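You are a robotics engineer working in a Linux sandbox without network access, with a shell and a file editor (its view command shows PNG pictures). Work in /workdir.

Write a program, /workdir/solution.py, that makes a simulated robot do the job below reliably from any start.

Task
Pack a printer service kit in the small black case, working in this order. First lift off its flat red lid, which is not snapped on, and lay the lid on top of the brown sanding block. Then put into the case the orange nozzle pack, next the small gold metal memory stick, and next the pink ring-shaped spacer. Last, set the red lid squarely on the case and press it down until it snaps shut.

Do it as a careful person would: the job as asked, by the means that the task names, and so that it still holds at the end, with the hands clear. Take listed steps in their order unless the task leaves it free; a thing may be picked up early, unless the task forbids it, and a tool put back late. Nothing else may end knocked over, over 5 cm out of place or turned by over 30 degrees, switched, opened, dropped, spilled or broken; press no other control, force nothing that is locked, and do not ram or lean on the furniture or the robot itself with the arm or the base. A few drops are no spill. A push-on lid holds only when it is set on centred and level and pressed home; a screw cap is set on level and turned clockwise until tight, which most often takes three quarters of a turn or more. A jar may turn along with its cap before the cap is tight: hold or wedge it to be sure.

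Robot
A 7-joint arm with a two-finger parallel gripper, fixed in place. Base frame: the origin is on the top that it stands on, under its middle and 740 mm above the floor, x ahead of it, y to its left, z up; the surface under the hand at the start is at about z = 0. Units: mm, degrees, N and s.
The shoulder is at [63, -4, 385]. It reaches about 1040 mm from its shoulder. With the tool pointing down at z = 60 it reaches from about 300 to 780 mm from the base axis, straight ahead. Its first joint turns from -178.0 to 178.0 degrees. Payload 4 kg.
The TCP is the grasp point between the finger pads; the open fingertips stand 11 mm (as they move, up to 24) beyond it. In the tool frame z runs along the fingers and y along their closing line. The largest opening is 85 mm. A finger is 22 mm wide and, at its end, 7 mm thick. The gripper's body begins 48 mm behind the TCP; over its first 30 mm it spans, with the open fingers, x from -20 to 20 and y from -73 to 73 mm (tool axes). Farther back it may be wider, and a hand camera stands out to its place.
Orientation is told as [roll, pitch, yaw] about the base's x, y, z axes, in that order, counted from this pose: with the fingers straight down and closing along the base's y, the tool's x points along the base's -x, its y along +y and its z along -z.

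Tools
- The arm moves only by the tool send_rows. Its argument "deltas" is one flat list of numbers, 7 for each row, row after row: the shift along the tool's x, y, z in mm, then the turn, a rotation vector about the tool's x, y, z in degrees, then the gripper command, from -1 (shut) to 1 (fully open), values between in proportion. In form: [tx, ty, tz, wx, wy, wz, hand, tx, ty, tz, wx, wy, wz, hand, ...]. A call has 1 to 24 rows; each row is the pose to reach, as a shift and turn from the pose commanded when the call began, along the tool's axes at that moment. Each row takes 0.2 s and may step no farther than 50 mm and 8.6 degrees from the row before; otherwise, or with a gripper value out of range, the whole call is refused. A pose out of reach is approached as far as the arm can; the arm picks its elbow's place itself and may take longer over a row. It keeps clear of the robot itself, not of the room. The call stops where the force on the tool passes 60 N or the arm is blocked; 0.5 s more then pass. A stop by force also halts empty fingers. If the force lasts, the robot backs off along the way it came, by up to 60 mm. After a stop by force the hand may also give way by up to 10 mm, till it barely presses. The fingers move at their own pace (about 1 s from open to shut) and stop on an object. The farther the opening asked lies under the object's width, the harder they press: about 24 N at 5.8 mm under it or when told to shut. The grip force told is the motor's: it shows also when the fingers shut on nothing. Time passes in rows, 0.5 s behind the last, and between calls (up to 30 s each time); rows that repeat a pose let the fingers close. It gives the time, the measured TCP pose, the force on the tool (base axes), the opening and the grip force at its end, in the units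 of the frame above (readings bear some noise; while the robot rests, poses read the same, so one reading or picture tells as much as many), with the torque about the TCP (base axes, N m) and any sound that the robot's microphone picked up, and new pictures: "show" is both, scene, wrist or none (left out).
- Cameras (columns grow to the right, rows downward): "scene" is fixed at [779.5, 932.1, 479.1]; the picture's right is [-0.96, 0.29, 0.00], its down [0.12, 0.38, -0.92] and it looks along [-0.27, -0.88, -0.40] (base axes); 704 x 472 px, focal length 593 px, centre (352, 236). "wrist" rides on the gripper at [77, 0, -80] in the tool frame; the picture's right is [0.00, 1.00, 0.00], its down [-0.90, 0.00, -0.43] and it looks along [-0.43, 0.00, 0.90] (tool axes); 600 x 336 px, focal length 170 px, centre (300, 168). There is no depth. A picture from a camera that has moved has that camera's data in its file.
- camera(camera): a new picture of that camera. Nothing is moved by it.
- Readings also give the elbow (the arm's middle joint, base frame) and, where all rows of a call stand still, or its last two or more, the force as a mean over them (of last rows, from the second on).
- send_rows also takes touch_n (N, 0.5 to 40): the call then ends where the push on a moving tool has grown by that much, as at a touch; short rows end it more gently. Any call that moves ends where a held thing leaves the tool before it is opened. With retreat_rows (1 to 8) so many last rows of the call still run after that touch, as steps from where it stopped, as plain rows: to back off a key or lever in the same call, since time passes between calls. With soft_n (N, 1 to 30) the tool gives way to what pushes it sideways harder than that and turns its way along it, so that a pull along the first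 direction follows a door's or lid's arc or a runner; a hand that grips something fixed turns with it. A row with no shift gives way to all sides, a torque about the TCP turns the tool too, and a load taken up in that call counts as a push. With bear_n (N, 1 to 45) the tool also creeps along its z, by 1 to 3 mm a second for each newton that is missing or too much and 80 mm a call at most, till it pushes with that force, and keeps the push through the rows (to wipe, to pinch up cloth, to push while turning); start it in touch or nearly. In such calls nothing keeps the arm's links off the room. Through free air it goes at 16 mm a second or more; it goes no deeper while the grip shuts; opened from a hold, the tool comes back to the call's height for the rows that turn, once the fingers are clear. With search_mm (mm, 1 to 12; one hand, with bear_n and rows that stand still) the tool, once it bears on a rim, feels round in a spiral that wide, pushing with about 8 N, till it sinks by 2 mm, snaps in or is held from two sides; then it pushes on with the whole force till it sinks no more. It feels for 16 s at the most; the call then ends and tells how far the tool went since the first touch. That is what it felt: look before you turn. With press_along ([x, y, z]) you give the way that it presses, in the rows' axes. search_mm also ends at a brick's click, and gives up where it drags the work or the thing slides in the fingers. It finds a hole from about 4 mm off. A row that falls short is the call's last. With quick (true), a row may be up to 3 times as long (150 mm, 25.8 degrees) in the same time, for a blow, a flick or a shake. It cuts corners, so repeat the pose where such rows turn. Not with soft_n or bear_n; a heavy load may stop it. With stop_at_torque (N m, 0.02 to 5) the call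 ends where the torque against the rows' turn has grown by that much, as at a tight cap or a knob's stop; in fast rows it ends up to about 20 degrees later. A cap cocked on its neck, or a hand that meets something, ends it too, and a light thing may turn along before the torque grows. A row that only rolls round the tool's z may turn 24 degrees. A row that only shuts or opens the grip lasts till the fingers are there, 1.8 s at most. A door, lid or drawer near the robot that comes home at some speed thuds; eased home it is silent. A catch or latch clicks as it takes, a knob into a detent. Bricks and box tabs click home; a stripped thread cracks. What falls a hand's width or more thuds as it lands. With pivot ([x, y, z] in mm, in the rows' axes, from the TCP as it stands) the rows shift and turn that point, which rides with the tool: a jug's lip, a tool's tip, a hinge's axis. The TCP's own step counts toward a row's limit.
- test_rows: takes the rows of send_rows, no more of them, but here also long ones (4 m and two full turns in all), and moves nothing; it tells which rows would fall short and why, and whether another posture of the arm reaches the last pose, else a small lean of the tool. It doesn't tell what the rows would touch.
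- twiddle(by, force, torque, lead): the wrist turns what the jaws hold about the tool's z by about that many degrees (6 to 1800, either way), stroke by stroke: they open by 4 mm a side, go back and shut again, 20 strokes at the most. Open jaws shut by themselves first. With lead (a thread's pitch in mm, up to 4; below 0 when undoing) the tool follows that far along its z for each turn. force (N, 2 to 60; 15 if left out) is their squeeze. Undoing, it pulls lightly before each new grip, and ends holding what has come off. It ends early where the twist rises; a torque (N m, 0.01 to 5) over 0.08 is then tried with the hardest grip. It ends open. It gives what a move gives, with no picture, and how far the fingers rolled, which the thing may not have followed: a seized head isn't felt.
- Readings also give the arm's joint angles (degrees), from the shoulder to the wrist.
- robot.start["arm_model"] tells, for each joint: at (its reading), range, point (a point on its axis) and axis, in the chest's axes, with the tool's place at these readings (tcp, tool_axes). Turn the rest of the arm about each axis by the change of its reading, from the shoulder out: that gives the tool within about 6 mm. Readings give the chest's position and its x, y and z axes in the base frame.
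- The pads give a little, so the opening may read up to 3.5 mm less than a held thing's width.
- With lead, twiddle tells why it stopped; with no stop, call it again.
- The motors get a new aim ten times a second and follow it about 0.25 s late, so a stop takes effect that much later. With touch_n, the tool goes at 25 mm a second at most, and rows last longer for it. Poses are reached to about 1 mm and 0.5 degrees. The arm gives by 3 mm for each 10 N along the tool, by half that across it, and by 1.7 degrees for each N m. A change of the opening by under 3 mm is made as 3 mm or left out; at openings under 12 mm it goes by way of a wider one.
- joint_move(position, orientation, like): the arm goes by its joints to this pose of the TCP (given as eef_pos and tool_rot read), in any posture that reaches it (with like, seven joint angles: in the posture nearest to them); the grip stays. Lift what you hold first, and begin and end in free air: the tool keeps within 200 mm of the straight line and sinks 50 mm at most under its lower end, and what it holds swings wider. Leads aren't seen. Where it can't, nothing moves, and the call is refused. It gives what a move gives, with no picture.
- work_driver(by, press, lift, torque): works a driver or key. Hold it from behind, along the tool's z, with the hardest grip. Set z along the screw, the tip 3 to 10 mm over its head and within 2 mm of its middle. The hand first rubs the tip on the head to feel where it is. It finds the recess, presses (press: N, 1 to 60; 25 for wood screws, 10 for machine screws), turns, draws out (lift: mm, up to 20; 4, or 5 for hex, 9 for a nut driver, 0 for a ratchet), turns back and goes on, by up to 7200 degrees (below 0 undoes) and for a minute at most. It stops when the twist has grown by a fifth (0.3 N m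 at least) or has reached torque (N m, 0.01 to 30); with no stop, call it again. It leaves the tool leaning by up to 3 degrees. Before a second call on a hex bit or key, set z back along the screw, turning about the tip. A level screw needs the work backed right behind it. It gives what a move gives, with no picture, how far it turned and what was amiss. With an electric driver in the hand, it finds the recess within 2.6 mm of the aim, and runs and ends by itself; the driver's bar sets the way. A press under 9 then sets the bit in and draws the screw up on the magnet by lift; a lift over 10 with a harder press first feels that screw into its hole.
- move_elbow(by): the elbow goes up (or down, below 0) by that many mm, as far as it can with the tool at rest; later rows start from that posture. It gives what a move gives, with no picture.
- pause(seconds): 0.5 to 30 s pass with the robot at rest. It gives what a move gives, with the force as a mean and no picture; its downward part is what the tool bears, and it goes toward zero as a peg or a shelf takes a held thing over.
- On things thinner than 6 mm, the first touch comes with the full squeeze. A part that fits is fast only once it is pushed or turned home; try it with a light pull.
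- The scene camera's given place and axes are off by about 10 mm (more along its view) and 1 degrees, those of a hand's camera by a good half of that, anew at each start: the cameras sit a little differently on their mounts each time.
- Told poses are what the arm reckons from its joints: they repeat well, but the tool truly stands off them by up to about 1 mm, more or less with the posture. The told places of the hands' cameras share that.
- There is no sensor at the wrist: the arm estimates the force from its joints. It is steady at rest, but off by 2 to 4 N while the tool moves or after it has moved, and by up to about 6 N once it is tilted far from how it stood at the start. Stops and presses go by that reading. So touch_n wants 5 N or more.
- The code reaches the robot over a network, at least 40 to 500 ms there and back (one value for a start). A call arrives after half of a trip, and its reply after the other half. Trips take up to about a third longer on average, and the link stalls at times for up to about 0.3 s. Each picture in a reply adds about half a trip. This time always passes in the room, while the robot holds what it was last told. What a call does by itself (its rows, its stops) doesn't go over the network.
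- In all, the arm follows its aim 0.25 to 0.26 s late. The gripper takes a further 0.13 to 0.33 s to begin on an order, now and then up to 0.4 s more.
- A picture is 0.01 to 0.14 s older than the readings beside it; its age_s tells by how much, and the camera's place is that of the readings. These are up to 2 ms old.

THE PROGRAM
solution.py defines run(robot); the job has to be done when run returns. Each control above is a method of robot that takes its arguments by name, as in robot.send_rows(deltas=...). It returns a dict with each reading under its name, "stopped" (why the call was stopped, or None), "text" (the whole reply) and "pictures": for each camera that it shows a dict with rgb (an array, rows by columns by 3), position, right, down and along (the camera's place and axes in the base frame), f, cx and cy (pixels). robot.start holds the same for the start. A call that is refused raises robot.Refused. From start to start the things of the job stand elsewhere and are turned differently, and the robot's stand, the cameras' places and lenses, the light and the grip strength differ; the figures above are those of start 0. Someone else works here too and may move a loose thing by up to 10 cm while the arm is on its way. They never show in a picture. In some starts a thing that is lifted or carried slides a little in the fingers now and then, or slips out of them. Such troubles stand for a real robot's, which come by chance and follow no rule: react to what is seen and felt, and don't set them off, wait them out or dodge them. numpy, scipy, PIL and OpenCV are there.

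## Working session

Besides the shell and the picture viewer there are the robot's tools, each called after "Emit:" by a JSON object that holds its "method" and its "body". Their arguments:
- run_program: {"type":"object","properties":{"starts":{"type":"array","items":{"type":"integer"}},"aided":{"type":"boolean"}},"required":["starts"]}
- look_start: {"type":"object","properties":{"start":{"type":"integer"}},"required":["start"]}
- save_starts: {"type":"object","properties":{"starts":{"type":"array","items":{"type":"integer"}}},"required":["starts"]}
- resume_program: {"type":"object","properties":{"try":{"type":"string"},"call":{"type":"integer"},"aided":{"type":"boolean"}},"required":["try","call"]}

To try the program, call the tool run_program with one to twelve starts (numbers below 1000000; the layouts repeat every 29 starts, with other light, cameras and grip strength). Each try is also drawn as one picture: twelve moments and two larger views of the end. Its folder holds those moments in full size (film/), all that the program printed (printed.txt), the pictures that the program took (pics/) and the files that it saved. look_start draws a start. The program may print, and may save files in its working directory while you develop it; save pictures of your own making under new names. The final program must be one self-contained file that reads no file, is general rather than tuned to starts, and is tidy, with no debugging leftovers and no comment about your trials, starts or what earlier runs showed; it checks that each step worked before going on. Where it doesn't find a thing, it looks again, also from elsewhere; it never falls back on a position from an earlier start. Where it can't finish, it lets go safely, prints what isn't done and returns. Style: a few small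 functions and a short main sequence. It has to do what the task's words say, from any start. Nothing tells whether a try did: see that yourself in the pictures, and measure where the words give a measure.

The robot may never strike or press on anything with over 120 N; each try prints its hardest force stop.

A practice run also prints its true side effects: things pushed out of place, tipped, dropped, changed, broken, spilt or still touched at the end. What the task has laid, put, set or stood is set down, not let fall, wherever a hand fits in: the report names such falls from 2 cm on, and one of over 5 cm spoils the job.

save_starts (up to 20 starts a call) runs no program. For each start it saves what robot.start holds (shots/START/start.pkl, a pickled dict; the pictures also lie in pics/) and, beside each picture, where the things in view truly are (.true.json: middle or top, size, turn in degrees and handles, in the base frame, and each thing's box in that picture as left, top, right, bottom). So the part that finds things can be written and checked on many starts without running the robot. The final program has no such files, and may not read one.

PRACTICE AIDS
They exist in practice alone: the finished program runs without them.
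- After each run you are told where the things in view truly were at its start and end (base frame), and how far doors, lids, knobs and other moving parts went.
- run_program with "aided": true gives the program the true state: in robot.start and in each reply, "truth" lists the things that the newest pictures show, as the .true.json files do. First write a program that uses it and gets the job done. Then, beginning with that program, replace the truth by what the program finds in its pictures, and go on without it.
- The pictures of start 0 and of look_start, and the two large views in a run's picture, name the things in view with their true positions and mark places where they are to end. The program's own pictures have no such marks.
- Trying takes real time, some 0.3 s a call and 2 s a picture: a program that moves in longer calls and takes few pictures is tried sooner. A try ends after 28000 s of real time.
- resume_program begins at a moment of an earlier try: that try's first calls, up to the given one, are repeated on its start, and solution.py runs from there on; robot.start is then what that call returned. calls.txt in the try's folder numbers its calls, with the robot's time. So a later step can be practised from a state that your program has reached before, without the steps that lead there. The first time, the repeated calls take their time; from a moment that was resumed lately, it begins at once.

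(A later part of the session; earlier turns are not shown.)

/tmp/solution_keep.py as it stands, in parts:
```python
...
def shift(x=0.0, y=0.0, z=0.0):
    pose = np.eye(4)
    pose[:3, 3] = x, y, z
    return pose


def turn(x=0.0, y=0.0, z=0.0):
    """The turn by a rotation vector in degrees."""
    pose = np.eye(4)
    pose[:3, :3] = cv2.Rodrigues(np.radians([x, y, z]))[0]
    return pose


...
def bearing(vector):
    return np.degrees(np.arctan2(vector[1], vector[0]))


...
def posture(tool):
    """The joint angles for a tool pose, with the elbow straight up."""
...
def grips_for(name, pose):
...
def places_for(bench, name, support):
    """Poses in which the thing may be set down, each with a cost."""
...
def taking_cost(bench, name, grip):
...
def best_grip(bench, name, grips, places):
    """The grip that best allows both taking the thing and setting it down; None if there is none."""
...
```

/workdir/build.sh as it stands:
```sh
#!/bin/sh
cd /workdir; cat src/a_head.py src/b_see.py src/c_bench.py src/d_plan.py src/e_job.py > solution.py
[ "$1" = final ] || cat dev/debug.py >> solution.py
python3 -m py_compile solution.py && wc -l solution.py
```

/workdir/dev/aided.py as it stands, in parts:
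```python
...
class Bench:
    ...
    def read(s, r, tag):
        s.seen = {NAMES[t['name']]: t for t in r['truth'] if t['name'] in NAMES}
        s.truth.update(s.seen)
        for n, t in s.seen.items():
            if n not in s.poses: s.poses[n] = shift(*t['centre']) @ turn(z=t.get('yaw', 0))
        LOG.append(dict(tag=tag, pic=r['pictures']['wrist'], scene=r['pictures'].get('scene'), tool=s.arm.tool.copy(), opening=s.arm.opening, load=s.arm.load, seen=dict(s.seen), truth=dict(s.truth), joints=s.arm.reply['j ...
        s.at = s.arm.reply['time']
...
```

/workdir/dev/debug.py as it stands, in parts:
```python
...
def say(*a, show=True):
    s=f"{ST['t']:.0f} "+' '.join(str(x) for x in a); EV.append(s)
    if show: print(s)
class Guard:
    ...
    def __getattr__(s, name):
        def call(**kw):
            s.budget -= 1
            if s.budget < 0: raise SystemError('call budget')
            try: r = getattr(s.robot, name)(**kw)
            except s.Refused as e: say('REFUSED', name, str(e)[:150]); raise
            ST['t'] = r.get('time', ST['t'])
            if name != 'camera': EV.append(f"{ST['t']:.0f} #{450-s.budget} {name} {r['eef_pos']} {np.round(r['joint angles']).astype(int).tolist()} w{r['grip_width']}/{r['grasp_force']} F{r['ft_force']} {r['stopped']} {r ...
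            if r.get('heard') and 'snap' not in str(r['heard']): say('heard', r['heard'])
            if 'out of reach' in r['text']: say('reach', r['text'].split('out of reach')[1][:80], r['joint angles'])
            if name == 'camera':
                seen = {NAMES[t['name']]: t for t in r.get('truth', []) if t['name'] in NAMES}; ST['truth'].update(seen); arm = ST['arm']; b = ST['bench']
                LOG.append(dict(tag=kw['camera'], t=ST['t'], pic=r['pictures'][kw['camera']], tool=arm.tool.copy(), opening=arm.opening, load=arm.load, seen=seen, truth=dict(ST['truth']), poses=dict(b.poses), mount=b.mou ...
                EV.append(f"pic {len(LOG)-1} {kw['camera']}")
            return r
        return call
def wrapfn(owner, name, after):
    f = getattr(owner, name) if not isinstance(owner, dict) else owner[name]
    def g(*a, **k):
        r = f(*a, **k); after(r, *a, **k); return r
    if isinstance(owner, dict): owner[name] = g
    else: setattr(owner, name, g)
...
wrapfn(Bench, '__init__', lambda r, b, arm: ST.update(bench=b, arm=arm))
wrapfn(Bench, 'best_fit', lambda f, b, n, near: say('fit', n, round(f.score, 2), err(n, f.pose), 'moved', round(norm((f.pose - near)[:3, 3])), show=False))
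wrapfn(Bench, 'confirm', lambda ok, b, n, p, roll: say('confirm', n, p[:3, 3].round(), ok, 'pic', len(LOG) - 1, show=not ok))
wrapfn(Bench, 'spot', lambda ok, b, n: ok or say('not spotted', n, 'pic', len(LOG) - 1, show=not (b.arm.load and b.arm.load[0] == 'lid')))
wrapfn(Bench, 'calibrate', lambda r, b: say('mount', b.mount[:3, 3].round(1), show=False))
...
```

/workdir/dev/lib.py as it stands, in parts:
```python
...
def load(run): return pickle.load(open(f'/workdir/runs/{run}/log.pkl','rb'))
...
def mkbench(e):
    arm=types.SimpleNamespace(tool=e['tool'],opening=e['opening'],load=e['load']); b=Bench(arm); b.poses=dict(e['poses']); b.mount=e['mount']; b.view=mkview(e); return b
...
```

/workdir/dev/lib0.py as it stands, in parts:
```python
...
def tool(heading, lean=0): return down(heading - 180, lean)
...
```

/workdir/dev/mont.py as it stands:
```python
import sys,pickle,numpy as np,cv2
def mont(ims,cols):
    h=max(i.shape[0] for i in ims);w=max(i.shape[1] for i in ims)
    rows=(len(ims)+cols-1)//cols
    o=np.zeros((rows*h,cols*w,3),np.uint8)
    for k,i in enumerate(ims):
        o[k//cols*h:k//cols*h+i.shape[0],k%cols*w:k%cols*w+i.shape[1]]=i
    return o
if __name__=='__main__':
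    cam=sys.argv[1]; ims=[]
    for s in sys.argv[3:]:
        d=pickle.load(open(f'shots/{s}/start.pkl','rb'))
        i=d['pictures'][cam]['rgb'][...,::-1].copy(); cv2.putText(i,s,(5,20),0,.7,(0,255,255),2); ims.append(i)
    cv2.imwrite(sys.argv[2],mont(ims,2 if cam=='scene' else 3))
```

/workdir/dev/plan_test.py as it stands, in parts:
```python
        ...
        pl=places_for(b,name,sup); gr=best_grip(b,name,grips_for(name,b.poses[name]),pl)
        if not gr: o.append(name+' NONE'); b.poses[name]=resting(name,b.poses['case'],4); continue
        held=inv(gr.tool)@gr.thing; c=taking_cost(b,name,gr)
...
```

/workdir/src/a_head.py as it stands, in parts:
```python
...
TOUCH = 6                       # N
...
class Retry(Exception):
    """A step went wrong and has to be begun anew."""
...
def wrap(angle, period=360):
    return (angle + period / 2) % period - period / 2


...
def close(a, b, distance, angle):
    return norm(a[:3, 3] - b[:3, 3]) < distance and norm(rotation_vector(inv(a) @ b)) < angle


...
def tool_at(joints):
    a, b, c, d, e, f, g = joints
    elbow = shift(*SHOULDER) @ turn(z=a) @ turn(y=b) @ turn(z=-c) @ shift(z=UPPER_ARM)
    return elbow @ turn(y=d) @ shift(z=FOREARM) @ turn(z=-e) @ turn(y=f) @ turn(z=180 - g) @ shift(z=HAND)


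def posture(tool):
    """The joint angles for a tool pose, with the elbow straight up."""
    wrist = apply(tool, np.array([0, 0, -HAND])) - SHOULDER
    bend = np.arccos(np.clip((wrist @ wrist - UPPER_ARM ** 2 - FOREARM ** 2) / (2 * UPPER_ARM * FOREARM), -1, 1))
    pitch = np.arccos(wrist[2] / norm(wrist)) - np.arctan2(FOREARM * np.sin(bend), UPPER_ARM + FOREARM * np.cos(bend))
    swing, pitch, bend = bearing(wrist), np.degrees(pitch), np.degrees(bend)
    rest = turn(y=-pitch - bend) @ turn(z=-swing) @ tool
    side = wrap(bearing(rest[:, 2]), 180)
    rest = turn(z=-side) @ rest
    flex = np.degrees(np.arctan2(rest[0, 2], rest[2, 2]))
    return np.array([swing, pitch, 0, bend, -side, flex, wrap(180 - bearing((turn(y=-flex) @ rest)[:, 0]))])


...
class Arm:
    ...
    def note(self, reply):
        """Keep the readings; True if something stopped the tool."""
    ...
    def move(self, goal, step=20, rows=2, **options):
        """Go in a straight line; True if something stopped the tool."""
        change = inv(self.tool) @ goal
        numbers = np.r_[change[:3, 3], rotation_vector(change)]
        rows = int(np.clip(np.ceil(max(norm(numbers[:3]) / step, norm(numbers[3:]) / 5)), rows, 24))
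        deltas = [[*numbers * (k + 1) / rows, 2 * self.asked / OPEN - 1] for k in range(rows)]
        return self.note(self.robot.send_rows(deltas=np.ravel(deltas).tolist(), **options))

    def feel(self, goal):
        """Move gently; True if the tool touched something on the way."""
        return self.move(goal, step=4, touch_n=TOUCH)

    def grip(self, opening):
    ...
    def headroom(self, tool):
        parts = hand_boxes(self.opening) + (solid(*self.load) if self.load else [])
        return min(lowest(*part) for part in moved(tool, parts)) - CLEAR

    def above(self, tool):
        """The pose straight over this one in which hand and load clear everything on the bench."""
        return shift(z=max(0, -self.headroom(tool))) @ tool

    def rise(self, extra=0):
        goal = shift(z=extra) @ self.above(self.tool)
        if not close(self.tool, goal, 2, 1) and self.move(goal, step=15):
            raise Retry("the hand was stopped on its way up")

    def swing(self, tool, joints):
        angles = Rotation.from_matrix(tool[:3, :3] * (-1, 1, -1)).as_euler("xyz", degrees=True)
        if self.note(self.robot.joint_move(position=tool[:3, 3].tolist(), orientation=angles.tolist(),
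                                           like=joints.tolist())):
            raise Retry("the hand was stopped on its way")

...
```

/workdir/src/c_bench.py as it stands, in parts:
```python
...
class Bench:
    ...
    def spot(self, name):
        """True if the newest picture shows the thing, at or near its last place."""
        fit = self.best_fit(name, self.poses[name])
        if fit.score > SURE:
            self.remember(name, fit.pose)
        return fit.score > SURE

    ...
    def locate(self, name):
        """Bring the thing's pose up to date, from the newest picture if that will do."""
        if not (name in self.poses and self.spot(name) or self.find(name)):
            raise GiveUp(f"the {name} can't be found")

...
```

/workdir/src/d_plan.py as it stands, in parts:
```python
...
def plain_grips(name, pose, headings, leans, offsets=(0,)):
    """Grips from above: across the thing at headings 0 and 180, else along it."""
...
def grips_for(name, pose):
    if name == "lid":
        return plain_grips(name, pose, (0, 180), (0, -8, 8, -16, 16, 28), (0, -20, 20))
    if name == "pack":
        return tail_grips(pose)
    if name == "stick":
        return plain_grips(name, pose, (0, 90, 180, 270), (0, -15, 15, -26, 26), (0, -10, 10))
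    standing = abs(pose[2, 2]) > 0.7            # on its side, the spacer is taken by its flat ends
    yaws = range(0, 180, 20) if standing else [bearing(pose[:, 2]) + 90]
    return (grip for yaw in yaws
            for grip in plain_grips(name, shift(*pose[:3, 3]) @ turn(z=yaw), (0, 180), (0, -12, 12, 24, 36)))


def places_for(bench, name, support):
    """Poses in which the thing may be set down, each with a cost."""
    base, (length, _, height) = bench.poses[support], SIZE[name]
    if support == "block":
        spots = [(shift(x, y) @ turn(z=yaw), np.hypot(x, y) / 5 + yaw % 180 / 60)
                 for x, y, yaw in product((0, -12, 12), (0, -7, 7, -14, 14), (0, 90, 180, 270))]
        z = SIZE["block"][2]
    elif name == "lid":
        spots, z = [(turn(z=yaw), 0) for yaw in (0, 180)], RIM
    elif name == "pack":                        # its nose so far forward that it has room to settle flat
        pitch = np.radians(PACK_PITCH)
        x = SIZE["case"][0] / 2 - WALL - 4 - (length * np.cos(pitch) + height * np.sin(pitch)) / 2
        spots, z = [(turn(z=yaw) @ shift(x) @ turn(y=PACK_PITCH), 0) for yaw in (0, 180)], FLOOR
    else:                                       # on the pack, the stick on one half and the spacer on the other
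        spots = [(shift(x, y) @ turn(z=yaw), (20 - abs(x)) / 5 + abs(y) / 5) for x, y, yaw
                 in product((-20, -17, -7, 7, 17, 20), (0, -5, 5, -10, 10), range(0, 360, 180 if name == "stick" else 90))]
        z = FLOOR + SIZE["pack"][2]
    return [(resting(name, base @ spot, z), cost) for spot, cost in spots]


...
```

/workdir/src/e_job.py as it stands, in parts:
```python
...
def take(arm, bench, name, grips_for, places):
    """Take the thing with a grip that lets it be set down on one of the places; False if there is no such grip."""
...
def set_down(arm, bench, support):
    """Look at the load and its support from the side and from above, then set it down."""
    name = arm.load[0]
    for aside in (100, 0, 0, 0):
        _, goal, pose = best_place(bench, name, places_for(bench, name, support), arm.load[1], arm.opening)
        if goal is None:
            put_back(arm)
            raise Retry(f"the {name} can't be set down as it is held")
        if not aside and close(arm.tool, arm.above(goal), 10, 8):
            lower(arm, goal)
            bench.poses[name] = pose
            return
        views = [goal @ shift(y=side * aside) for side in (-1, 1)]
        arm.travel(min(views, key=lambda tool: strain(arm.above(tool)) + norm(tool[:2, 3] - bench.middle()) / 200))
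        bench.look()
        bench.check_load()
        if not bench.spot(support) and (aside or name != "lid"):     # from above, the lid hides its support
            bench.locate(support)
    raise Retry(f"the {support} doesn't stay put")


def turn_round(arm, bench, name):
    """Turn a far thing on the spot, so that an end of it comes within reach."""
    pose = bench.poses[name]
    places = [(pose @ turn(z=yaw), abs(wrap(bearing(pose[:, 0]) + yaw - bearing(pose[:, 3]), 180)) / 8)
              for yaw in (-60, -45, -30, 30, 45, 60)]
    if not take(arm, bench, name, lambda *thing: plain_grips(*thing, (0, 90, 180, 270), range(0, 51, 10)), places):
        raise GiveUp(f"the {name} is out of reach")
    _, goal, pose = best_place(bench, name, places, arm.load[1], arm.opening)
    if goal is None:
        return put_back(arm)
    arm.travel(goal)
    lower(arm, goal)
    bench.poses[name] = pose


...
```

View /workdir/runs/014_start0/strip.png

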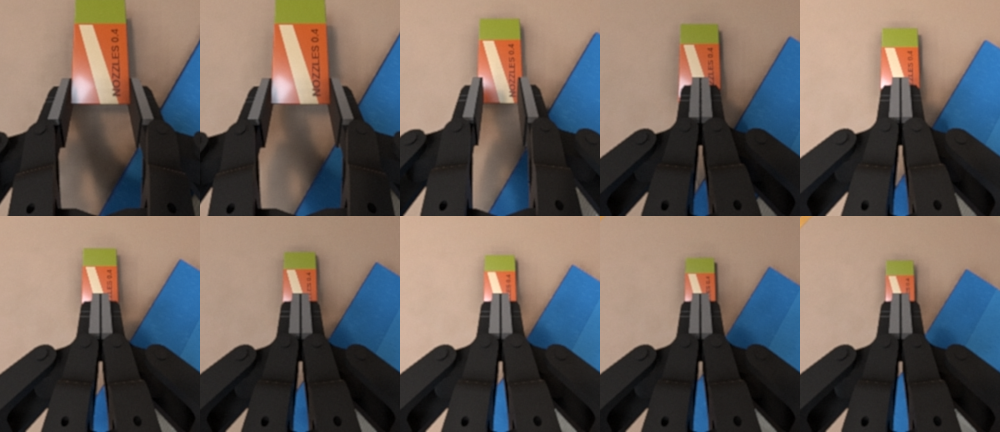

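```bash
cd /workdir; sed -n '/^1[23][0-9] grip pack/,/^230/p' runs/013_start7/events.txt | grep -v "^pic" | cut -c1-130 | head -48; echo; grep -B9 -A5 "come to rest" runs/013_start5/events.txt | cut -c1-210; sed -n '/^348 RETRY/,$p' runs/013_start5/events.txt | grep -v "#\|^pic"
```

```text
138 grip pack None
138 grip pack (80, 85, 4.0, array([843., 285.,  22.]), 50)
140 #72 send_rows [363.6, 113.9, 112.8] [14, 37, 1, 127, -22, 21, -42] w84.8/0.0 F[-0.9, 1.8, -0.9] None None
141 #73 send_rows [363.8, 113.8, 133.2] [15, 34, 3, 127, -21, 25, -43] w84.8/0.0 F[-0.5, -1.1, 0.1] None None
144 #74 joint_move [642.7, 211.0, 107.1] [18, 50, 0, 99, -31, 6, -4] w84.8/0.1 F[-0.6, 1.8, 1.4] None None
147 #75 joint_move [842.8, 285.1, 120.4] [24, 67, 1, 71, -46, -10, 38] w84.8/0.1 F[-0.2, 3.1, 1.2] None None
148 #76 send_rows [844.2, 284.1, 101.3] [22, 69, -1, 70, -44, -12, 37] w84.8/0.2 F[0.3, 2.8, -0.2] None None
148 fit pack 0.9 [-1.4, -0.6, 0.0] moved 0
148 grip pack (80, 85, 4.0, array([843., 285.,  22.]), 50)
150 #78 send_rows [843.9, 284.2, 101.1] [22, 69, -1, 70, -44, -12, 37] w84.8/0.1 F[0.0, 3.0, 0.0] None None
150 #79 send_rows [842.4, 285.2, 100.4] [24, 69, 1, 70, -46, -12, 37] w84.8/0.0 F[-2.6, 1.9, -1.1] None None
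155 #80 send_rows [843.4, 284.0, 22.1] [21, 78, -5, 65, -40, -17, 36] w84.8/0.1 F[-1.8, 3.3, 0.6] None None
157 #81 send_rows [842.9, 284.1, 22.0] [21, 78, -5, 65, -40, -17, 36] w78.7/23.9 F[-2.8, 2.3, 1.0] None None
159 #82 send_rows [842.4, 283.7, 116.7] [25, 67, 3, 71, -48, -10, 38] w78.7/23.7 F[-2.1, 2.4, 0.6] None None
160 #83 send_rows [842.5, 284.0, 136.6] [26, 65, 6, 71, -50, -7, 38] w78.7/23.5 F[-0.5, 1.4, -0.1] None None
161 #84 send_rows [842.2, 284.3, 157.0] [28, 63, 10, 72, -51, -4, 37] w78.7/23.7 F[-3.1, 0.8, 0.9] None None
167 #85 joint_move [845.1, 282.6, 146.8] [7, 71, 0, 52, -65, 39, 96] w78.7/24.1 F[-2.7, 4.5, 0.9] None None
168 #86 send_rows [845.8, 282.5, 107.7] [7, 76, 0, 50, -68, 39, 100] w78.7/23.8 F[-1.0, 3.4, -1.1] None None
169 #87 send_rows [844.2, 283.5, 106.9] [7, 75, 0, 50, -67, 39, 100] w78.7/24.1 F[0.7, 3.0, 1.6] None None
175 #88 send_rows [845.7, 283.2, 22.1] [6, 85, -3, 44, -69, 36, 105] w78.7/24.0 F[-1.4, 1.3, 0.9] stopped in row 23: the force on 
176 #89 send_rows [845.4, 283.0, 21.6] [6, 85, -4, 45, -69, 36, 105] w85.1/0.1 F[-2.3, 0.9, 0.1] None None
178 #90 send_rows [845.2, 282.5, 100.6] [6, 76, -3, 51, -66, 37, 100] w85.1/0.0 F[-3.4, 3.2, 1.5] None None
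178 RETRY the pack had to be turned first
179 #91 send_rows [845.2, 282.4, 100.7] [6, 76, -3, 51, -66, 37, 100] w85.1/0.2 F[-3.4, 3.2, 1.4] None None
179 grip pack None
179 grip pack (80, 85, 4.0, array([845., 282.,  22.]), 50)
180 #92 send_rows [845.2, 282.4, 100.7] [6, 76, -3, 51, -66, 37, 100] w85.1/0.0 F[-3.4, 3.2, 1.5] None None
181 #93 joint_move [844.5, 282.7, 100.6] [7, 76, -1, 50, -67, 39, 101] w85.1/0.2 F[-2.7, 1.9, 1.0] None None
181 fit pack 0.87 [-0.9, -1.3, 0.0] moved 2
181 grip pack (80, 85, 4.0, array([846., 284.,  22.]), 50)
183 #95 send_rows [844.8, 282.4, 100.5] [7, 76, -1, 50, -68, 38, 101] w85.1/0.1 F[-2.9, 1.7, 1.5] None None
184 #96 send_rows [846.2, 283.1, 100.6] [7, 76, -1, 50, -68, 38, 100] w85.1/0.2 F[-0.4, 1.1, 1.6] None None
188 #97 send_rows [846.5, 283.7, 22.1] [6, 85, -2, 45, -71, 36, 106] w85.1/0.1 F[-0.5, 3.6, 3.2] None None
190 #98 send_rows [846.3, 283.4, 22.4] [6, 85, -2, 45, -71, 36, 106] w78.7/23.8 F[-0.7, 3.8, 3.4] None None
192 #99 send_rows [845.8, 283.7, 116.0] [7, 74, -1, 51, -67, 38, 100] w78.7/24.6 F[-1.3, 2.1, -0.8] None None
193 #100 send_rows [845.7, 284.4, 136.0] [7, 72, 0, 52, -67, 39, 98] w78.7/24.2 F[-1.2, 3.5, -0.6] None None
194 #101 send_rows [846.1, 284.1, 156.2] [8, 70, 2, 52, -67, 41, 97] w78.7/24.4 F[-1.2, 3.0, -0.3] None None
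195 #102 send_rows [845.9, 284.3, 176.1] [8, 69, 2, 52, -66, 42, 94] w78.7/23.6 F[-2.1, 1.3, 0.7] None None
196 #103 send_rows [845.7, 283.4, 196.4] [8, 67, 3, 53, -65, 42, 93] w78.7/23.9 F[-2.9, 4.6, 0.3] None None
197 #104 send_rows [845.8, 284.2, 216.4] [9, 65, 4, 52, -64, 44, 90] w78.7/23.6 F[-1.5, 4.1, -0.1] None None
201 #105 joint_move [798.9, 253.7, 142.0] [14, 64, 3, 56, -29, 39, 44] w78.7/23.9 F[-1.0, 3.0, -0.1] None None
204 #106 joint_move [795.9, 217.3, 126.8] [19, 63, 3, 59, 2, 34, 1] w78.7/24.3 F[-0.3, 1.5, -0.1] None None
207 #107 joint_move [822.0, 221.2, 158.0] [24, 62, 3, 62, 34, 29, -44] w78.7/23.7 F[2.0, 3.4, -0.1] None None
210 #108 joint_move [843.6, 285.9, 207.1] [30, 61, 2, 65, 68, 24, -89] w78.7/23.6 F[-0.1, 1.2, 0.0] None None
212 #109 send_rows [843.4, 285.4, 106.7] [34, 71, 12, 64, 77, 17, -108] w78.7/24.0 F[-0.8, 0.2, -0.5] None None
213 #110 send_rows [843.3, 285.1, 107.8] [34, 71, 12, 64, 77, 16, -108] w78.7/23.4 F[0.0, 0.9, 0.7] None None
219 #111 send_rows [844.2, 287.1, 21.8] [38, 82, 22, 59, 82, 12, -123] w78.7/24.0 F[-1.7, 1.3, 2.1] stopped in row 24: the force o
220 #112 send_rows [844.2, 287.1, 21.6] [38, 82, 22, 59, 82, 12, -123] w85.1/0.0 F[-1.2, 1.3, 1.3] None None

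96 load lid [ 1.   0.1 13.4] [-0.0, 0.3, 0.1]
96 fit block 0.77 [-0.9, 0.4, 0.0] moved 2
97 #53 joint_move [457.2, 136.3, 104.2] [18, 42, -1, 111, 1, 27, 60] w62.2/39.1 F[-2.8, -1.3, -0.3] None None
pic 21 wrist
97 load lid [ 0.7 -0.3 13.4] [-1.1, 0.1, -0.2]
97 fit block 0 [-0.4, 0.3, 0.0] moved 0
97 not spotted block pic 21
99 #55 send_rows [456.8, 136.4, 104.4] [18, 42, -1, 112, 1, 27, 60] w62.2/39.1 F[-3.1, -1.2, -0.4] None None
101 #56 send_rows [457.2, 137.1, 85.2] [18, 45, -1, 112, 2, 24, 60] w62.2/39.5 F[0.2, -2.1, -0.4] stopped in row 7: the force on the tool changed by as much as was asked; the commanded pose now lies on the row'
101 RETRY the lid didn't come to rest where it should
102 #57 send_rows [456.9, 136.7, 104.4] [18, 42, -1, 111, 2, 27, 60] w62.2/39.5 F[-0.2, 0.5, -0.2] None None
103 #58 joint_move [555.8, 118.2, 104.2] [13, 49, -1, 93, 1, 39, 66] w62.2/39.2 F[0.9, -0.6, -0.7] None None
pic 22 wrist
103 load lid [ 1.  -0.2 13.2] [-0.3, 0.2, 0.0]
103 fit block 0.67 [0.0, -0.0, 0.0] moved 1
348 RETRY the stick slipped out
354 fit stick 0.76 [-1.1, -0.5, 0.0] moved 15
356 fit stick 0.73 [-1.2, -0.0, 0.0] moved 1
356 confirm stick [419. 307.   3.] True pic 94
356 grip stick None
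356 grip stick (50, 70, 2.8, array([431., 299.,  25.]), 20)
366 fit stick 0.76 [-1.5, 0.1, 0.0] moved 0
366 grip stick (50, 70, 2.8, array([431., 299.,  25.]), 20)
393 RETRY the stick had to be turned first
394 grip stick (16, 24, 2.7, array([450., 306.,  28.]), 26)
404 fit stick 0.71 [0.6, 0.2, 0.0] moved 1
404 grip stick (16, 24, 2.7, array([451., 307.,  28.]), 26)
422 load stick [-5.2  0.  29.8] [0.1, 0.3, -0.1]
422 fit case 0.8 [-1.3, -0.4, 0.0] moved 1
424 load stick [-5.2  0.1 30. ] [0.6, -0.4, 0.4]
424 fit case 0.75 [-1.5, -0.6, 0.0] moved 0
433 fit case 0.7 [-1.4, -0.7, 0.0] moved 1
433 fit stick 0.78 [-1.3, -0.8, 0.0] moved 1
433 grip spacer (22, 42, 1.0, array([474., 513.,  34.]), 24)
438 fit spacer 0.89 [-1.0, -1.3, 0.0] moved 1
438 grip spacer (22, 42, 1.0, array([474., 512.,  34.]), 24)
456 load spacer [-1.7 -0.2 25.1] [-0.5, 1.5, 0.7]
456 fit case 0.86 [-1.4, -0.3, 0.0] moved 0
458 load spacer [-0.8 -0.1 23.4] [-0.9, 1.9, 2.7]
458 fit case 0.97 [-0.9, -0.6, 0.0] moved 1
466 fit case 0.98 [-0.9, -0.5, 0.0] moved 0
466 fit spacer 0.89 [-1.1, 2.2, -4.0] moved 5
466 grip lid (62, 82, 0.0, array([457., 136.,  50.]), 0)
471 fit lid 0.99 [-0.7, 0.5, 0.0] moved 0
471 grip lid (62, 82, 0.0, array([457., 137.,  50.]), 0)
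484 load lid [ 0.6  0.3 13.4] [-0.3, -0.3, 0.2]
484 fit case 0.7 [-1.1, -0.7, 0.0] moved 0
486 load lid [ 0.9  0.5 13.8] [0.3, -0.8, -0.4]
486 fit case 0 [-5.3, 4.8, 0.0] moved 7
486 not spotted case pic 106
493 fit lid 0.84 [-1.4, -1.1, -1.0] moved 1
504 fit lid 0.99 [-1.2, -1.1, -1.0] moved 0
```

```bash
cd /workdir; cat > /tmp/t.py <<'E'
import sys; sys.path.insert(0,'/workdir/dev')
from lib import *
L=load('013_start7')
for e in L[-9:]: print(e['t'], e['truth']['pack']['centre'], e['truth']['pack']['yaw'], 'pack' in e['poses'] and round(bearing(e['poses']['pack'][:,0])))
e=L[-1]; b=mkbench(e); b.tried=[]
for yaw in range(18,110,10):
    P=shift(848,286,9)@turn(z=yaw); b.poses['pack']=P
    cs=[taking_cost(b,'pack',g) for g in grips_for('pack',P)]
    g=best_grip(b,'pack',grips_for('pack',P),places_for(b,'pack','case'))
    print(yaw,round(min(cs),1),g and g.tool[:3,3].round(), g and posture(g.tool).round())
E
python3 /tmp/t.py
```

```text
227.6 [850.0, 286.0, 9.0] 88.0 87
265.1 [849.0, 287.0, 9.0] 148.0 147
305.0 [850.0, 285.0, 9.0] 88.0 87
321.6 [850.0, 285.0, 9.0] 87.0 False
323.3 [850.0, 285.0, 9.0] 87.0 False
327.8 [850.0, 285.0, 9.0] 87.0 -93
366.6 [850.0, 285.0, 9.0] 148.0 -33
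405.9 [851.0, 285.0, 9.0] 88.0 -93
443.1 [850.0, 286.0, 9.0] 148.0 -33
18 0.7 [808. 273.  25.] [ 21.  74.   0.  76.  -6. -21.   4.]
28 0.9 [811. 266.  25.] [ 16.  75.   0.  75.  26. -21. -17.]
38 1.0 [814. 260.  27.] [ 13.  74.   0.  66. -88.  17. 108.]
48 0.9 [819. 254.  27.] [  9.  77.   0.  59. -71.  26. 100.]
58 0.9 [825. 250.  27.] [  6.  81.   0.  48. -59.  38.  96.]
68 2.8 [832. 247.  25.] [  2.  88.   0.  35. -62.  52. 105.]
78 inf None None
88 inf None None
98 inf None None
108 inf None None
```

```bash
cd /workdir; cat > dev/ed.py <<'E'
def rep(p,*pairs):
    p='/workdir/'+p; s=open(p).read()
    for a,b in pairs:
        assert s.count(a)==1,(p,a,s.count(a))
        s=s.replace(a,b)
    open(p,'w').write(s)
def between(p,a,b,new):
    p='/workdir/'+p; s=open(p).read(); i=s.index(a); j=s.index(b,i) if b else len(s); open(p,'w').write(s[:i]+new+s[j:])
A,B,C,D,J,DBG='src/a_head.py','src/b_see.py','src/c_bench.py','src/d_plan.py','src/e_job.py','dev/debug.py'
E
cd dev; python3 - <<'E'
from ed import *
rep(A,('''def posture(tool):
    """The joint angles for a tool pose, with the elbow straight up."""''','''def posture(tool, like=np.zeros(7)):
    """The joint angles for a tool pose, with the elbow straight up and the wrist as near as may be to like."""'''),
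("side = wrap(bearing(rest[:, 2]), 180)","side = wrap(bearing(rest[:, 2]) + like[4], 180) - like[4]"),
('''        """Move gently; True if the tool touched something on the way."""
        return self.move(goal, step=4, touch_n=TOUCH)
''','''        """Move gently; True if the tool touched something. The force reading can jump, so an early touch is tested."""
        touched = self.move(goal, step=4, touch_n=TOUCH)
        return touched and (close(self.tool, goal, 12, 10) or self.move(goal, step=4, touch_n=TOUCH))
'''))
between(A,"    def swing(",None,'''    def swing(self, tool, joints, halvings=3):
        """Go by the joints, so that the elbow stays up; a long or sagging way is halved."""
        way = np.linspace(self.joints, joints, 9)
        if halvings and (np.abs(way[-1] - way[0])[:6].max() > 60 or min(self.headroom(tool_at(j)) for j in way) < -7):
            halfway = self.above(tool_at(way[4]))
            self.swing(halfway, posture(halfway, way[4]), halvings - 1)
            return self.swing(tool, joints, halvings - 1)
        angles = Rotation.from_matrix(tool[:3, :3] * (-1, 1, -1)).as_euler("xyz", degrees=True)
        try:
            stopped = self.note(self.robot.joint_move(position=tool[:3, 3].tolist(), orientation=angles.tolist(),
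                                                      like=joints.tolist()))
        except self.robot.Refused:
            stopped = self.move(tool)
        if stopped:
            raise Retry("the hand was stopped on its way")

    def travel(self, goal):
        """Go over the things on the bench to the pose above goal."""
        self.rise()
        self.swing(self.above(goal), posture(self.above(goal)))
''')
rep(A,("if not close(self.tool, goal, 2, 1) and","if not close(self.tool, goal, 3, 1) and"))
rep(D,('return plain_grips(name, pose, (0, 90, 180, 270), (0, -15, 15, -26, 26), (0, -10, 10))','return plain_grips(name, pose, (0, 180), (0, -15, 15, -26, 26), (0, -10, 10))'),
("(-20, -17, -7, 7, 17, 20)","(-20, -17, 17, 20)"))
rep(J,('''        if not bench.spot(support) and (aside or name != "lid"):     # from above, the lid hides its support
            bench.locate(support)
''','''        if aside:
            bench.locate(support)
        else:
            bench.spot(support)         # from here the load may hide it, unless it was moved
'''))
between(J,"def turn_round","    if not take(",'''def turn_round(arm, bench, name):
    """Turn a thing that is far off or hemmed in, and draw it a little nearer, so that it can be taken properly."""
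    pose = bench.poses[name]
    inward = -pose[:2, 3] / norm(pose[:2, 3])
    places = [shift(*inward * way) @ pose @ turn(z=yaw) for way in (0, 25, 50) for yaw in range(-75, 76, 15)]
    places = [(place, norm((place - pose)[:, 3]) / 40
               + 2 * min(taking_cost(bench, name, grip) for grip in grips_for(name, place))) for place in places]
''')
rep(DBG,("say('REFUSED', name, str(e)[:150])","say('REFUSED', name, str(e)[:150], np.round(ST['arm'].joints), np.round(kw.get('like', 0)))"),
("def wrapfn(owner, name, after):","def wrapfn(owner, name, after):"),
("show=not (b.arm.load and b.arm.load[0] == 'lid'))","show=False)"))
E
cd ..; cat >> dev/plan_test.py <<'E'
E
sed -i "s/if not gr: o.append(name+' NONE'); b.poses\[name\]=resting(name,b.poses\['case'\],4); continue/if not gr: o.append(name+' NONE'); b.poses[name]=resting(name,b.poses['case']@shift(20*(name=='stick')),4+18*(name=='stick')); continue/" dev/plan_test.py; OMP_NUM_THREADS=1 python3 dev/plan_test.py | grep -E "NONE|\+[0-9][0-9]| [0-9][0-9]\+| [4-9]\+"; ./build.sh
```

```text
4 lid 1+0 w62/82 l0>0|pac 2+1 w40/60 l26>26|sti 4+3 w16/36 l15>0[-20   0]|spa 1+2 w22/42 l12>0[20  0]|lid 0+1 w62/82 l0>0 1s
5 lid 0+1 w62/82 l0>0|pac 1+1 w40/60 l50>2|stick NONE|spa 1+2 w22/42 l12>0[-20   0]|lid 1+0 w62/82 l0>0 1s
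7 lid 1+0 w62/82 l8>8|pack NONE|sti 0+2 w16/36 l0>0[-20   0]|spa 1+2 w22/42 l12>0[20  0]|lid 1+0 w62/82 l8>8 1s
9 lid 1+0 w62/82 l0>0|pac 4+2 w40/60 l42>10|sti 0+2 w16/36 l0>0[20  0]|spa 1+1 w22/42 l12>0[-20   0]|lid 0+1 w62/82 l0>0 1s
13 lid 1+0 w62/82 l0>0|pac 5+2 w40/60 l42>10|sti 1+2 w16/36 l0>0[-20   0]|spa 1+1 w22/42 l12>0[20  0]|lid 0+1 w62/82 l0>0 1s
1016 solution.py
```

Emit:
{"method": "run_program", "body": {"starts": [5,7,14,15,16,18,19,20], "aided": true}}

```text
start 5: the program ran to its end; ended at 287 s after 154 calls; force stops 0; side effects: none; picture: runs/015_start5/film.png
truly, at the start (base frame, mm): fuse case lid middle [381.0, 246.0, 67.0], turned 0.0 degrees; sanding block middle [458.0, 137.0, 15.0], turned 79.0 degrees; nozzle pack middle [810.0, 345.0, 9.0], turned 21.0 degrees; fuse case middle [381.0, 246.0, 30.0], turned 0.0 degrees; metal memory stick middle [420.0, 307.0, 3.0], turned -21.0 degrees; pink printed spacer middle [480.0, 518.0, 10.0], turned -161.0 degrees; steel tweezers middle [434.0, 20.0, 4.0], turned 166.0 degrees; tweezer leaf middle [437.0, 14.0, 4.0], turned to -0.0 degrees (shut 0.0, open 4.0); grey printed bracket middle [490.0, -52.0, 18.0], turned -32.0 degrees; pink printed cube middle [588.0, 12.0, 13.0], turned 116.0 degrees; blue printed gear middle [585.0, -50.0, 10.0], turned 79.0 degrees; cross screwdriver middle [480.0, -120.0, 15.0], turned -178.0 degrees; blue printed hook middle [651.0, -23.0, 8.0], turned -106.0 degrees; green printed cube middle [710.0, 35.0, 13.0], turned -143.0 degrees; wire brush middle [300.0, -68.0, 20.0], turned -179.0 degrees; hex key middle [670.0, -115.0, 3.0], turned -175.0 degrees
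truly, at the end (base frame, mm): fuse case lid middle [373.0, 245.0, 67.0], turned 2.0 degrees; sanding block middle [458.0, 137.0, 15.0], turned 79.0 degrees; fuse case middle [373.0, 246.0, 30.0], turned 2.0 degrees; sponge middle [250.0, 200.0, 16.0]; tweezer leaf middle [437.0, 14.0, 4.0], turned to -0.0 degrees (shut 0.0, open 4.0); steel tweezers middle [434.0, 20.0, 4.0], turned 166.0 degrees; grey printed bracket middle [490.0, -52.0, 18.0], turned -32.0 degrees; pink printed cube middle [588.0, 12.0, 13.0], turned 116.0 degrees; wire brush middle [300.0, -68.0, 20.0], turned -179.0 degrees; blue printed gear middle [585.0, -50.0, 10.0], turned 79.0 degrees; microfibre cloth middle [23.0, 105.0, 3.0], its own corners [[173.0, 272.0, 3.0], [-142.0, 255.0, 4.0], [-128.0, -61.0, 3.0], [190.0, -46.0, 5.0]], 100% lying open; cross screwdriver middle [480.0, -120.0, 15.0], turned -178.0 degrees; stuck first layer middle [750.0, 190.0, 9.0], turned 180.0 degrees; spare build plate middle [750.0, 190.0, 3.0], turned 180.0 degrees; blue printed hook middle [651.0, -23.0, 8.0], turned -106.0 degrees; green printed cube middle [710.0, 35.0, 13.0], turned -143.0 degrees
truly, parts that move: tweezer leaf turns from 0 (shut) to 4 (open) degrees: -0 at the start, -0 to -0 on the way, -0 at the end
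177 RETRY the stick had to be turned first
end 287 snapped True cpu 18

start 7: the program ran to its end; ended at 383 s after 202 calls; force stops 0; side effects: none; picture: runs/015_start7/film.png
truly, at the start (base frame, mm): fuse case lid middle [533.0, 204.0, 67.0], turned 149.0 degrees; sanding block middle [363.0, 115.0, 15.0], turned -50.0 degrees; nozzle pack middle [848.0, 286.0, 9.0], turned 102.0 degrees; fuse case middle [534.0, 204.0, 30.0], turned 149.0 degrees; metal memory stick middle [204.0, 392.0, 3.0], turned -143.0 degrees; pink printed spacer middle [603.0, 428.0, 10.0], turned -37.0 degrees; sponge middle [250.0, 150.0, 16.0]
truly, at the end (base frame, mm): fuse case lid middle [536.0, 205.0, 67.0], turned 150.0 degrees; sanding block middle [363.0, 115.0, 15.0], turned -50.0 degrees; fuse case middle [536.0, 205.0, 30.0], turned 150.0 degrees; stuck first layer middle [750.0, 140.0, 9.0], turned 180.0 degrees; spare build plate middle [750.0, 140.0, 3.0], turned 180.0 degrees; pink printed cube middle [588.0, -38.0, 13.0], turned 116.0 degrees; steel tweezers middle [434.0, -30.0, 4.0], turned 166.0 degrees; tweezer leaf middle [437.0, -36.0, 4.0], turned to -0.0 degrees (shut 0.0, open 4.0); green printed cube middle [710.0, -15.0, 13.0], turned -143.0 degrees; ruler middle [750.0, 35.0, 2.0], turned 180.0 degrees; sponge middle [250.0, 150.0, 16.0]; blue printed hook middle [651.0, -73.0, 8.0], turned -106.0 degrees; grey printed bracket middle [490.0, -102.0, 18.0], turned -32.0 degrees; blue printed gear middle [585.0, -100.0, 10.0], turned 79.0 degrees; orange printed gear middle [765.0, -50.0, 10.0], turned 180.0 degrees; white printed spacer middle [698.0, -116.0, 10.0], turned 42.0 degrees
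truly, parts that move: tweezer leaf turns from 0 (shut) to 4 (open) degrees: -0 at the start, -0 to -0 on the way, -0 at the end
155 RETRY the pack slipped out
194 RETRY the pack had to be turned first
252 RETRY the fingers missed the stick
273 RETRY the stick slipped out
end 383 snapped True cpu 22

start 14: the program ran to its end; ended at 278 s after 132 calls; force stops 0; side effects: none; picture: runs/015_start14/film.png
truly, at the start (base frame, mm): fuse case lid middle [378.0, 184.0, 67.0], turned 159.0 degrees; sanding block middle [547.0, 140.0, 15.0], turned -89.0 degrees; nozzle pack middle [566.0, 395.0, 9.0], turned 103.0 degrees; fuse case middle [379.0, 184.0, 30.0], turned 159.0 degrees; metal memory stick middle [132.0, 309.0, 3.0], turned 81.0 degrees; pink printed spacer middle [424.0, 399.0, 10.0], turned -171.0 degrees; sponge middle [250.0, 200.0, 16.0]; steel tweezers middle [434.0, 20.0, 4.0], turned 166.0 degrees; tweezer leaf middle [437.0, 14.0, 4.0], turned to -0.0 degrees (shut 0.0, open 4.0); pink printed cube middle [588.0, 12.0, 13.0], turned 116.0 degrees; stuck first layer middle [750.0, 190.0, 9.0], turned 180.0 degrees; spare build plate middle [750.0, 190.0, 3.0], turned 180.0 degrees
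truly, at the end (base frame, mm): fuse case lid middle [377.0, 184.0, 67.0], turned 159.0 degrees; sanding block middle [548.0, 140.0, 15.0], turned -89.0 degrees; fuse case middle [376.0, 184.0, 30.0], turned 159.0 degrees; sponge middle [250.0, 200.0, 16.0]; tweezer leaf middle [437.0, 14.0, 4.0], turned to -0.0 degrees (shut 0.0, open 4.0); steel tweezers middle [434.0, 20.0, 4.0], turned 166.0 degrees; grey printed bracket middle [490.0, -52.0, 18.0], turned -32.0 degrees; wire brush middle [300.0, -68.0, 20.0], turned -179.0 degrees; pink printed cube middle [588.0, 12.0, 13.0], turned 116.0 degrees; cross screwdriver middle [480.0, -120.0, 15.0], turned -178.0 degrees; pliers middle [259.0, -162.0, 8.0], turned 180.0 degrees; microfibre cloth middle [23.0, 105.0, 3.0], its own corners [[174.0, 272.0, 3.0], [-142.0, 255.0, 4.0], [-128.0, -61.0, 3.0], [190.0, -46.0, 5.0]], 100% lying open; spare build plate middle [750.0, 190.0, 3.0], turned 180.0 degrees
truly, parts that move: tweezer leaf turns from 0 (shut) to 4 (open) degrees: -0 at the start, -0 to -0 on the way, -0 at the end
end 277 snapped True cpu 12

start 15: the program ran to its end; ended at 267 s after 133 calls; force stops 0; side effects: none; picture: runs/015_start15/film.png
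truly, at the start (base frame, mm): fuse case lid middle [449.0, 281.0, 67.0], turned 180.0 degrees; sanding block middle [528.0, 112.0, 15.0], turned -10.0 degrees; nozzle pack middle [447.0, 370.0, 9.0], turned -131.0 degrees; fuse case middle [450.0, 281.0, 30.0], turned 180.0 degrees; metal memory stick middle [345.0, 182.0, 3.0], turned -56.0 degrees; pink printed spacer middle [237.0, 388.0, 10.0], turned -34.0 degrees; sponge middle [250.0, 150.0, 16.0]
truly, at the end (base frame, mm): fuse case lid middle [450.0, 281.0, 67.0], turned 180.0 degrees; sanding block middle [528.0, 112.0, 15.0], turned -10.0 degrees; fuse case middle [450.0, 281.0, 30.0], turned 180.0 degrees; sponge middle [250.0, 150.0, 16.0]; steel tweezers middle [434.0, -30.0, 4.0], turned 166.0 degrees; tweezer leaf middle [437.0, -36.0, 4.0], turned to -0.0 degrees (shut 0.0, open 4.0); stuck first layer middle [750.0, 140.0, 9.0], turned 180.0 degrees; spare build plate middle [750.0, 140.0, 3.0], turned 180.0 degrees; pink printed cube middle [588.0, -38.0, 13.0], turned 116.0 degrees; grey printed bracket middle [490.0, -102.0, 18.0], turned -32.0 degrees; ruler middle [750.0, 35.0, 2.0], turned 180.0 degrees; green printed cube middle [710.0, -15.0, 13.0], turned -143.0 degrees; blue printed gear middle [585.0, -100.0, 10.0], turned 79.0 degrees; blue printed hook middle [651.0, -73.0, 8.0], turned -106.0 degrees
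truly, parts that move: tweezer leaf turns from 0 (shut) to 4 (open) degrees: -0 at the start, -0 to -0 on the way, -0 at the end
end 267 snapped True cpu 13

start 16: the program ran to its end; ended at 316 s after 151 calls; force stops 0; side effects: none; picture: runs/015_start16/film.png
truly, at the start (base frame, mm): fuse case lid middle [449.0, 348.0, 67.0], turned 180.0 degrees; sanding block middle [376.0, 160.0, 15.0], turned 121.0 degrees; nozzle pack middle [576.0, 305.0, 9.0], turned 78.0 degrees; fuse case middle [450.0, 348.0, 30.0], turned 180.0 degrees; metal memory stick middle [237.0, 403.0, 3.0], turned -49.0 degrees; pink printed spacer middle [499.0, 521.0, 10.0], turned 46.0 degrees; sponge middle [250.0, 200.0, 16.0]; tweezer leaf middle [437.0, 14.0, 4.0], turned to -0.0 degrees (shut 0.0, open 4.0); steel tweezers middle [434.0, 20.0, 4.0], turned 166.0 degrees; wire brush middle [300.0, -68.0, 20.0], turned -179.0 degrees; grey printed bracket middle [490.0, -52.0, 18.0], turned -32.0 degrees; pink printed cube middle [588.0, 12.0, 13.0], turned 116.0 degrees; microfibre cloth middle [23.0, 105.0, 3.0], its own corners [[174.0, 272.0, 3.0], [-142.0, 255.0, 4.0], [-128.0, -61.0, 3.0], [190.0, -46.0, 5.0]], 100% lying open
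truly, at the end (base frame, mm): fuse case lid middle [449.0, 348.0, 66.0], turned 180.0 degrees; sanding block middle [376.0, 160.0, 15.0], turned 121.0 degrees; fuse case middle [449.0, 348.0, 30.0], turned 180.0 degrees; sponge middle [250.0, 200.0, 16.0]; steel tweezers middle [434.0, 20.0, 4.0], turned 166.0 degrees; tweezer leaf middle [437.0, 14.0, 4.0], turned to -0.0 degrees (shut 0.0, open 4.0); stuck first layer middle [750.0, 190.0, 9.0], turned 180.0 degrees; spare build plate middle [750.0, 190.0, 3.0], turned 180.0 degrees; pink printed cube middle [588.0, 12.0, 13.0], turned 116.0 degrees; grey printed bracket middle [490.0, -52.0, 18.0], turned -32.0 degrees; ruler middle [750.0, 85.0, 2.0], turned 180.0 degrees; green printed cube middle [710.0, 35.0, 13.0], turned -143.0 degrees
truly, parts that move: tweezer leaf turns from 0 (shut) to 4 (open) degrees: -0 at the start, -0 to -0 on the way, -0 at the end
end 316 snapped True cpu 14

start 18: the program ran to its end; ended at 309 s after 144 calls; force stops 0; side effects: none; picture: runs/015_start18/film.png
truly, at the start (base frame, mm): fuse case lid middle [500.0, 236.0, 67.0], turned 65.0 degrees; sanding block middle [381.0, 142.0, 15.0], turned 100.0 degrees; nozzle pack middle [645.0, 449.0, 9.0], turned -170.0 degrees; fuse case middle [500.0, 235.0, 30.0], turned 65.0 degrees; metal memory stick middle [482.0, 363.0, 3.0], turned 58.0 degrees; pink printed spacer middle [236.0, 243.0, 10.0], turned 23.0 degrees; sponge middle [250.0, 150.0, 16.0]; steel tweezers middle [434.0, -30.0, 4.0], turned 166.0 degrees
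truly, at the end (base frame, mm): fuse case lid middle [503.0, 235.0, 67.0], turned 65.0 degrees; sanding block middle [381.0, 142.0, 15.0], turned 100.0 degrees; fuse case middle [502.0, 235.0, 30.0], turned 66.0 degrees; sponge middle [250.0, 150.0, 16.0]; stuck first layer middle [750.0, 140.0, 9.0], turned 180.0 degrees; spare build plate middle [750.0, 140.0, 3.0], turned 180.0 degrees; steel tweezers middle [434.0, -30.0, 4.0], turned 166.0 degrees; tweezer leaf middle [437.0, -36.0, 4.0], turned to -0.0 degrees (shut 0.0, open 4.0); pink printed cube middle [588.0, -38.0, 13.0], turned 116.0 degrees; ruler middle [750.0, 35.0, 2.0], turned 180.0 degrees; green printed cube middle [710.0, -15.0, 13.0], turned -143.0 degrees; grey printed bracket middle [490.0, -102.0, 18.0], turned -32.0 degrees; blue printed hook middle [651.0, -73.0, 8.0], turned -106.0 degrees; orange printed gear middle [765.0, -50.0, 10.0], turned 180.0 degrees; white printed spacer middle [698.0, -116.0, 10.0], turned 42.0 degrees; cross screwdriver middle [480.0, -170.0, 15.0], turned -178.0 degrees
truly, parts that move: tweezer leaf turns from 0 (shut) to 4 (open) degrees: -0 at the start, -0 to -0 on the way, -0 at the end
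124 REFUSED joint_move it found no way there; nothing moved [ 50.  57.  -0.  89. -88. -25.  56.] [ 46.  49.   0.  92. -42.  14.  39.]
127 REFUSED joint_move it found no way there; nothing moved [  22.   58.  -41.   90. -112.  -23.  126.] [ 44.  48.   0.  92. -77.  27.  89.]
129 REFUSED joint_move it found no way there; nothing moved [  13.   65.  -59.   91. -112.  -21.  150.] [ 45.  50.   0.  93. -82.  34. 103.]
131 REFUSED joint_move it found no way there; nothing moved [  12.   71.  -66.   92. -110.  -21.  162.] [42. 42.  0. 94.  5. 53. 21.]
164 REFUSED joint_move it found no way there; nothing moved [  39.   49.   -1.   88. -129.   -4.  -32.] [  38.   49.    0.   87. -107.   13.  127.]
end 309 snapped True cpu 11

start 19: the program ran to its end; ended at 327 s after 149 calls; force stops 0; side effects: none; picture: runs/015_start19/film.png
truly, at the start (base frame, mm): fuse case lid middle [376.0, 202.0, 67.0], turned 90.0 degrees; sanding block middle [516.0, 289.0, 15.0], turned -50.0 degrees; nozzle pack middle [875.0, 335.0, 9.0], turned -173.0 degrees; fuse case middle [376.0, 202.0, 30.0], turned 90.0 degrees; metal memory stick middle [378.0, 454.0, 3.0], turned 28.0 degrees; pink printed spacer middle [437.0, 389.0, 10.0], turned -158.0 degrees; sponge middle [250.0, 200.0, 16.0]; tweezer leaf middle [437.0, 14.0, 4.0], turned to -0.0 degrees (shut 0.0, open 4.0); steel tweezers middle [434.0, 20.0, 4.0], turned 166.0 degrees; wire brush middle [300.0, -68.0, 20.0], turned -179.0 degrees; grey printed bracket middle [490.0, -52.0, 18.0], turned -32.0 degrees; pink printed cube middle [588.0, 12.0, 13.0], turned 116.0 degrees
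truly, at the end (base frame, mm): fuse case lid middle [376.0, 202.0, 66.0], turned 90.0 degrees; sanding block middle [516.0, 289.0, 15.0], turned -50.0 degrees; fuse case middle [376.0, 202.0, 30.0], turned 90.0 degrees; sponge middle [250.0, 200.0, 16.0]; tweezer leaf middle [437.0, 14.0, 4.0], turned to -0.0 degrees (shut 0.0, open 4.0); steel tweezers middle [434.0, 20.0, 4.0], turned 166.0 degrees; grey printed bracket middle [490.0, -52.0, 18.0], turned -32.0 degrees; wire brush middle [300.0, -68.0, 20.0], turned -179.0 degrees; pink printed cube middle [588.0, 12.0, 13.0], turned 116.0 degrees; blue printed gear middle [585.0, -50.0, 10.0], turned 79.0 degrees; cross screwdriver middle [480.0, -120.0, 15.0], turned -178.0 degrees; blue printed hook middle [651.0, -23.0, 8.0], turned -106.0 degrees; microfibre cloth middle [23.0, 105.0, 3.0], its own corners [[173.0, 272.0, 3.0], [-142.0, 255.0, 4.0], [-128.0, -61.0, 3.0], [190.0, -46.0, 5.0]], 100% lying open; green printed cube middle [710.0, 35.0, 13.0], turned -143.0 degrees; pliers middle [259.0, -162.0, 8.0], turned 180.0 degrees; stuck first layer middle [750.0, 190.0, 9.0], turned 180.0 degrees
truly, parts that move: tweezer leaf turns from 0 (shut) to 4 (open) degrees: -0 at the start, -0 to -0 on the way, -0 at the end
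141 RETRY the fingers missed the pack
end 326 snapped True cpu 15

start 20: the program ran to its end; ended at 246 s after 130 calls; force stops 0; side effects: none; picture: runs/015_start20/film.png
truly, at the start (base frame, mm): fuse case lid middle [465.0, 214.0, 67.0], turned 9.0 degrees; sanding block middle [472.0, 125.0, 15.0], turned 0.0 degrees; nozzle pack middle [443.0, 355.0, 9.0], turned -144.0 degrees; fuse case middle [465.0, 214.0, 30.0], turned 9.0 degrees; metal memory stick middle [253.0, 450.0, 3.0], turned 138.0 degrees; pink printed spacer middle [332.0, 305.0, 10.0], turned -180.0 degrees; sponge middle [200.0, 150.0, 16.0]
truly, at the end (base frame, mm): fuse case lid middle [465.0, 215.0, 67.0], turned 8.0 degrees; sanding block middle [472.0, 125.0, 15.0], turned 0.0 degrees; fuse case middle [465.0, 216.0, 30.0], turned 8.0 degrees; spare build plate middle [700.0, 140.0, 3.0], turned 180.0 degrees; steel tweezers middle [384.0, -30.0, 4.0], turned 166.0 degrees; pink printed cube middle [538.0, -38.0, 13.0], turned 116.0 degrees; tweezer leaf middle [387.0, -36.0, 4.0], turned to -0.0 degrees (shut 0.0, open 4.0); sponge middle [200.0, 150.0, 16.0]; green printed cube middle [660.0, -15.0, 13.0], turned -143.0 degrees; ruler middle [700.0, 35.0, 2.0], turned 180.0 degrees; grey printed bracket middle [440.0, -102.0, 18.0], turned -32.0 degrees; blue printed hook middle [601.0, -73.0, 8.0], turned -106.0 degrees; blue printed gear middle [535.0, -100.0, 10.0], turned 79.0 degrees; white printed spacer middle [648.0, -116.0, 10.0], turned 42.0 degrees; cross screwdriver middle [430.0, -170.0, 15.0], turned -178.0 degrees; hex key middle [620.0, -165.0, 3.0], turned -175.0 degrees
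truly, parts that move: tweezer leaf turns from 0 (shut) to 4 (open) degrees: -0 at the start, -0 to -0 on the way, -0 at the end
end 245 snapped True cpu 11
```

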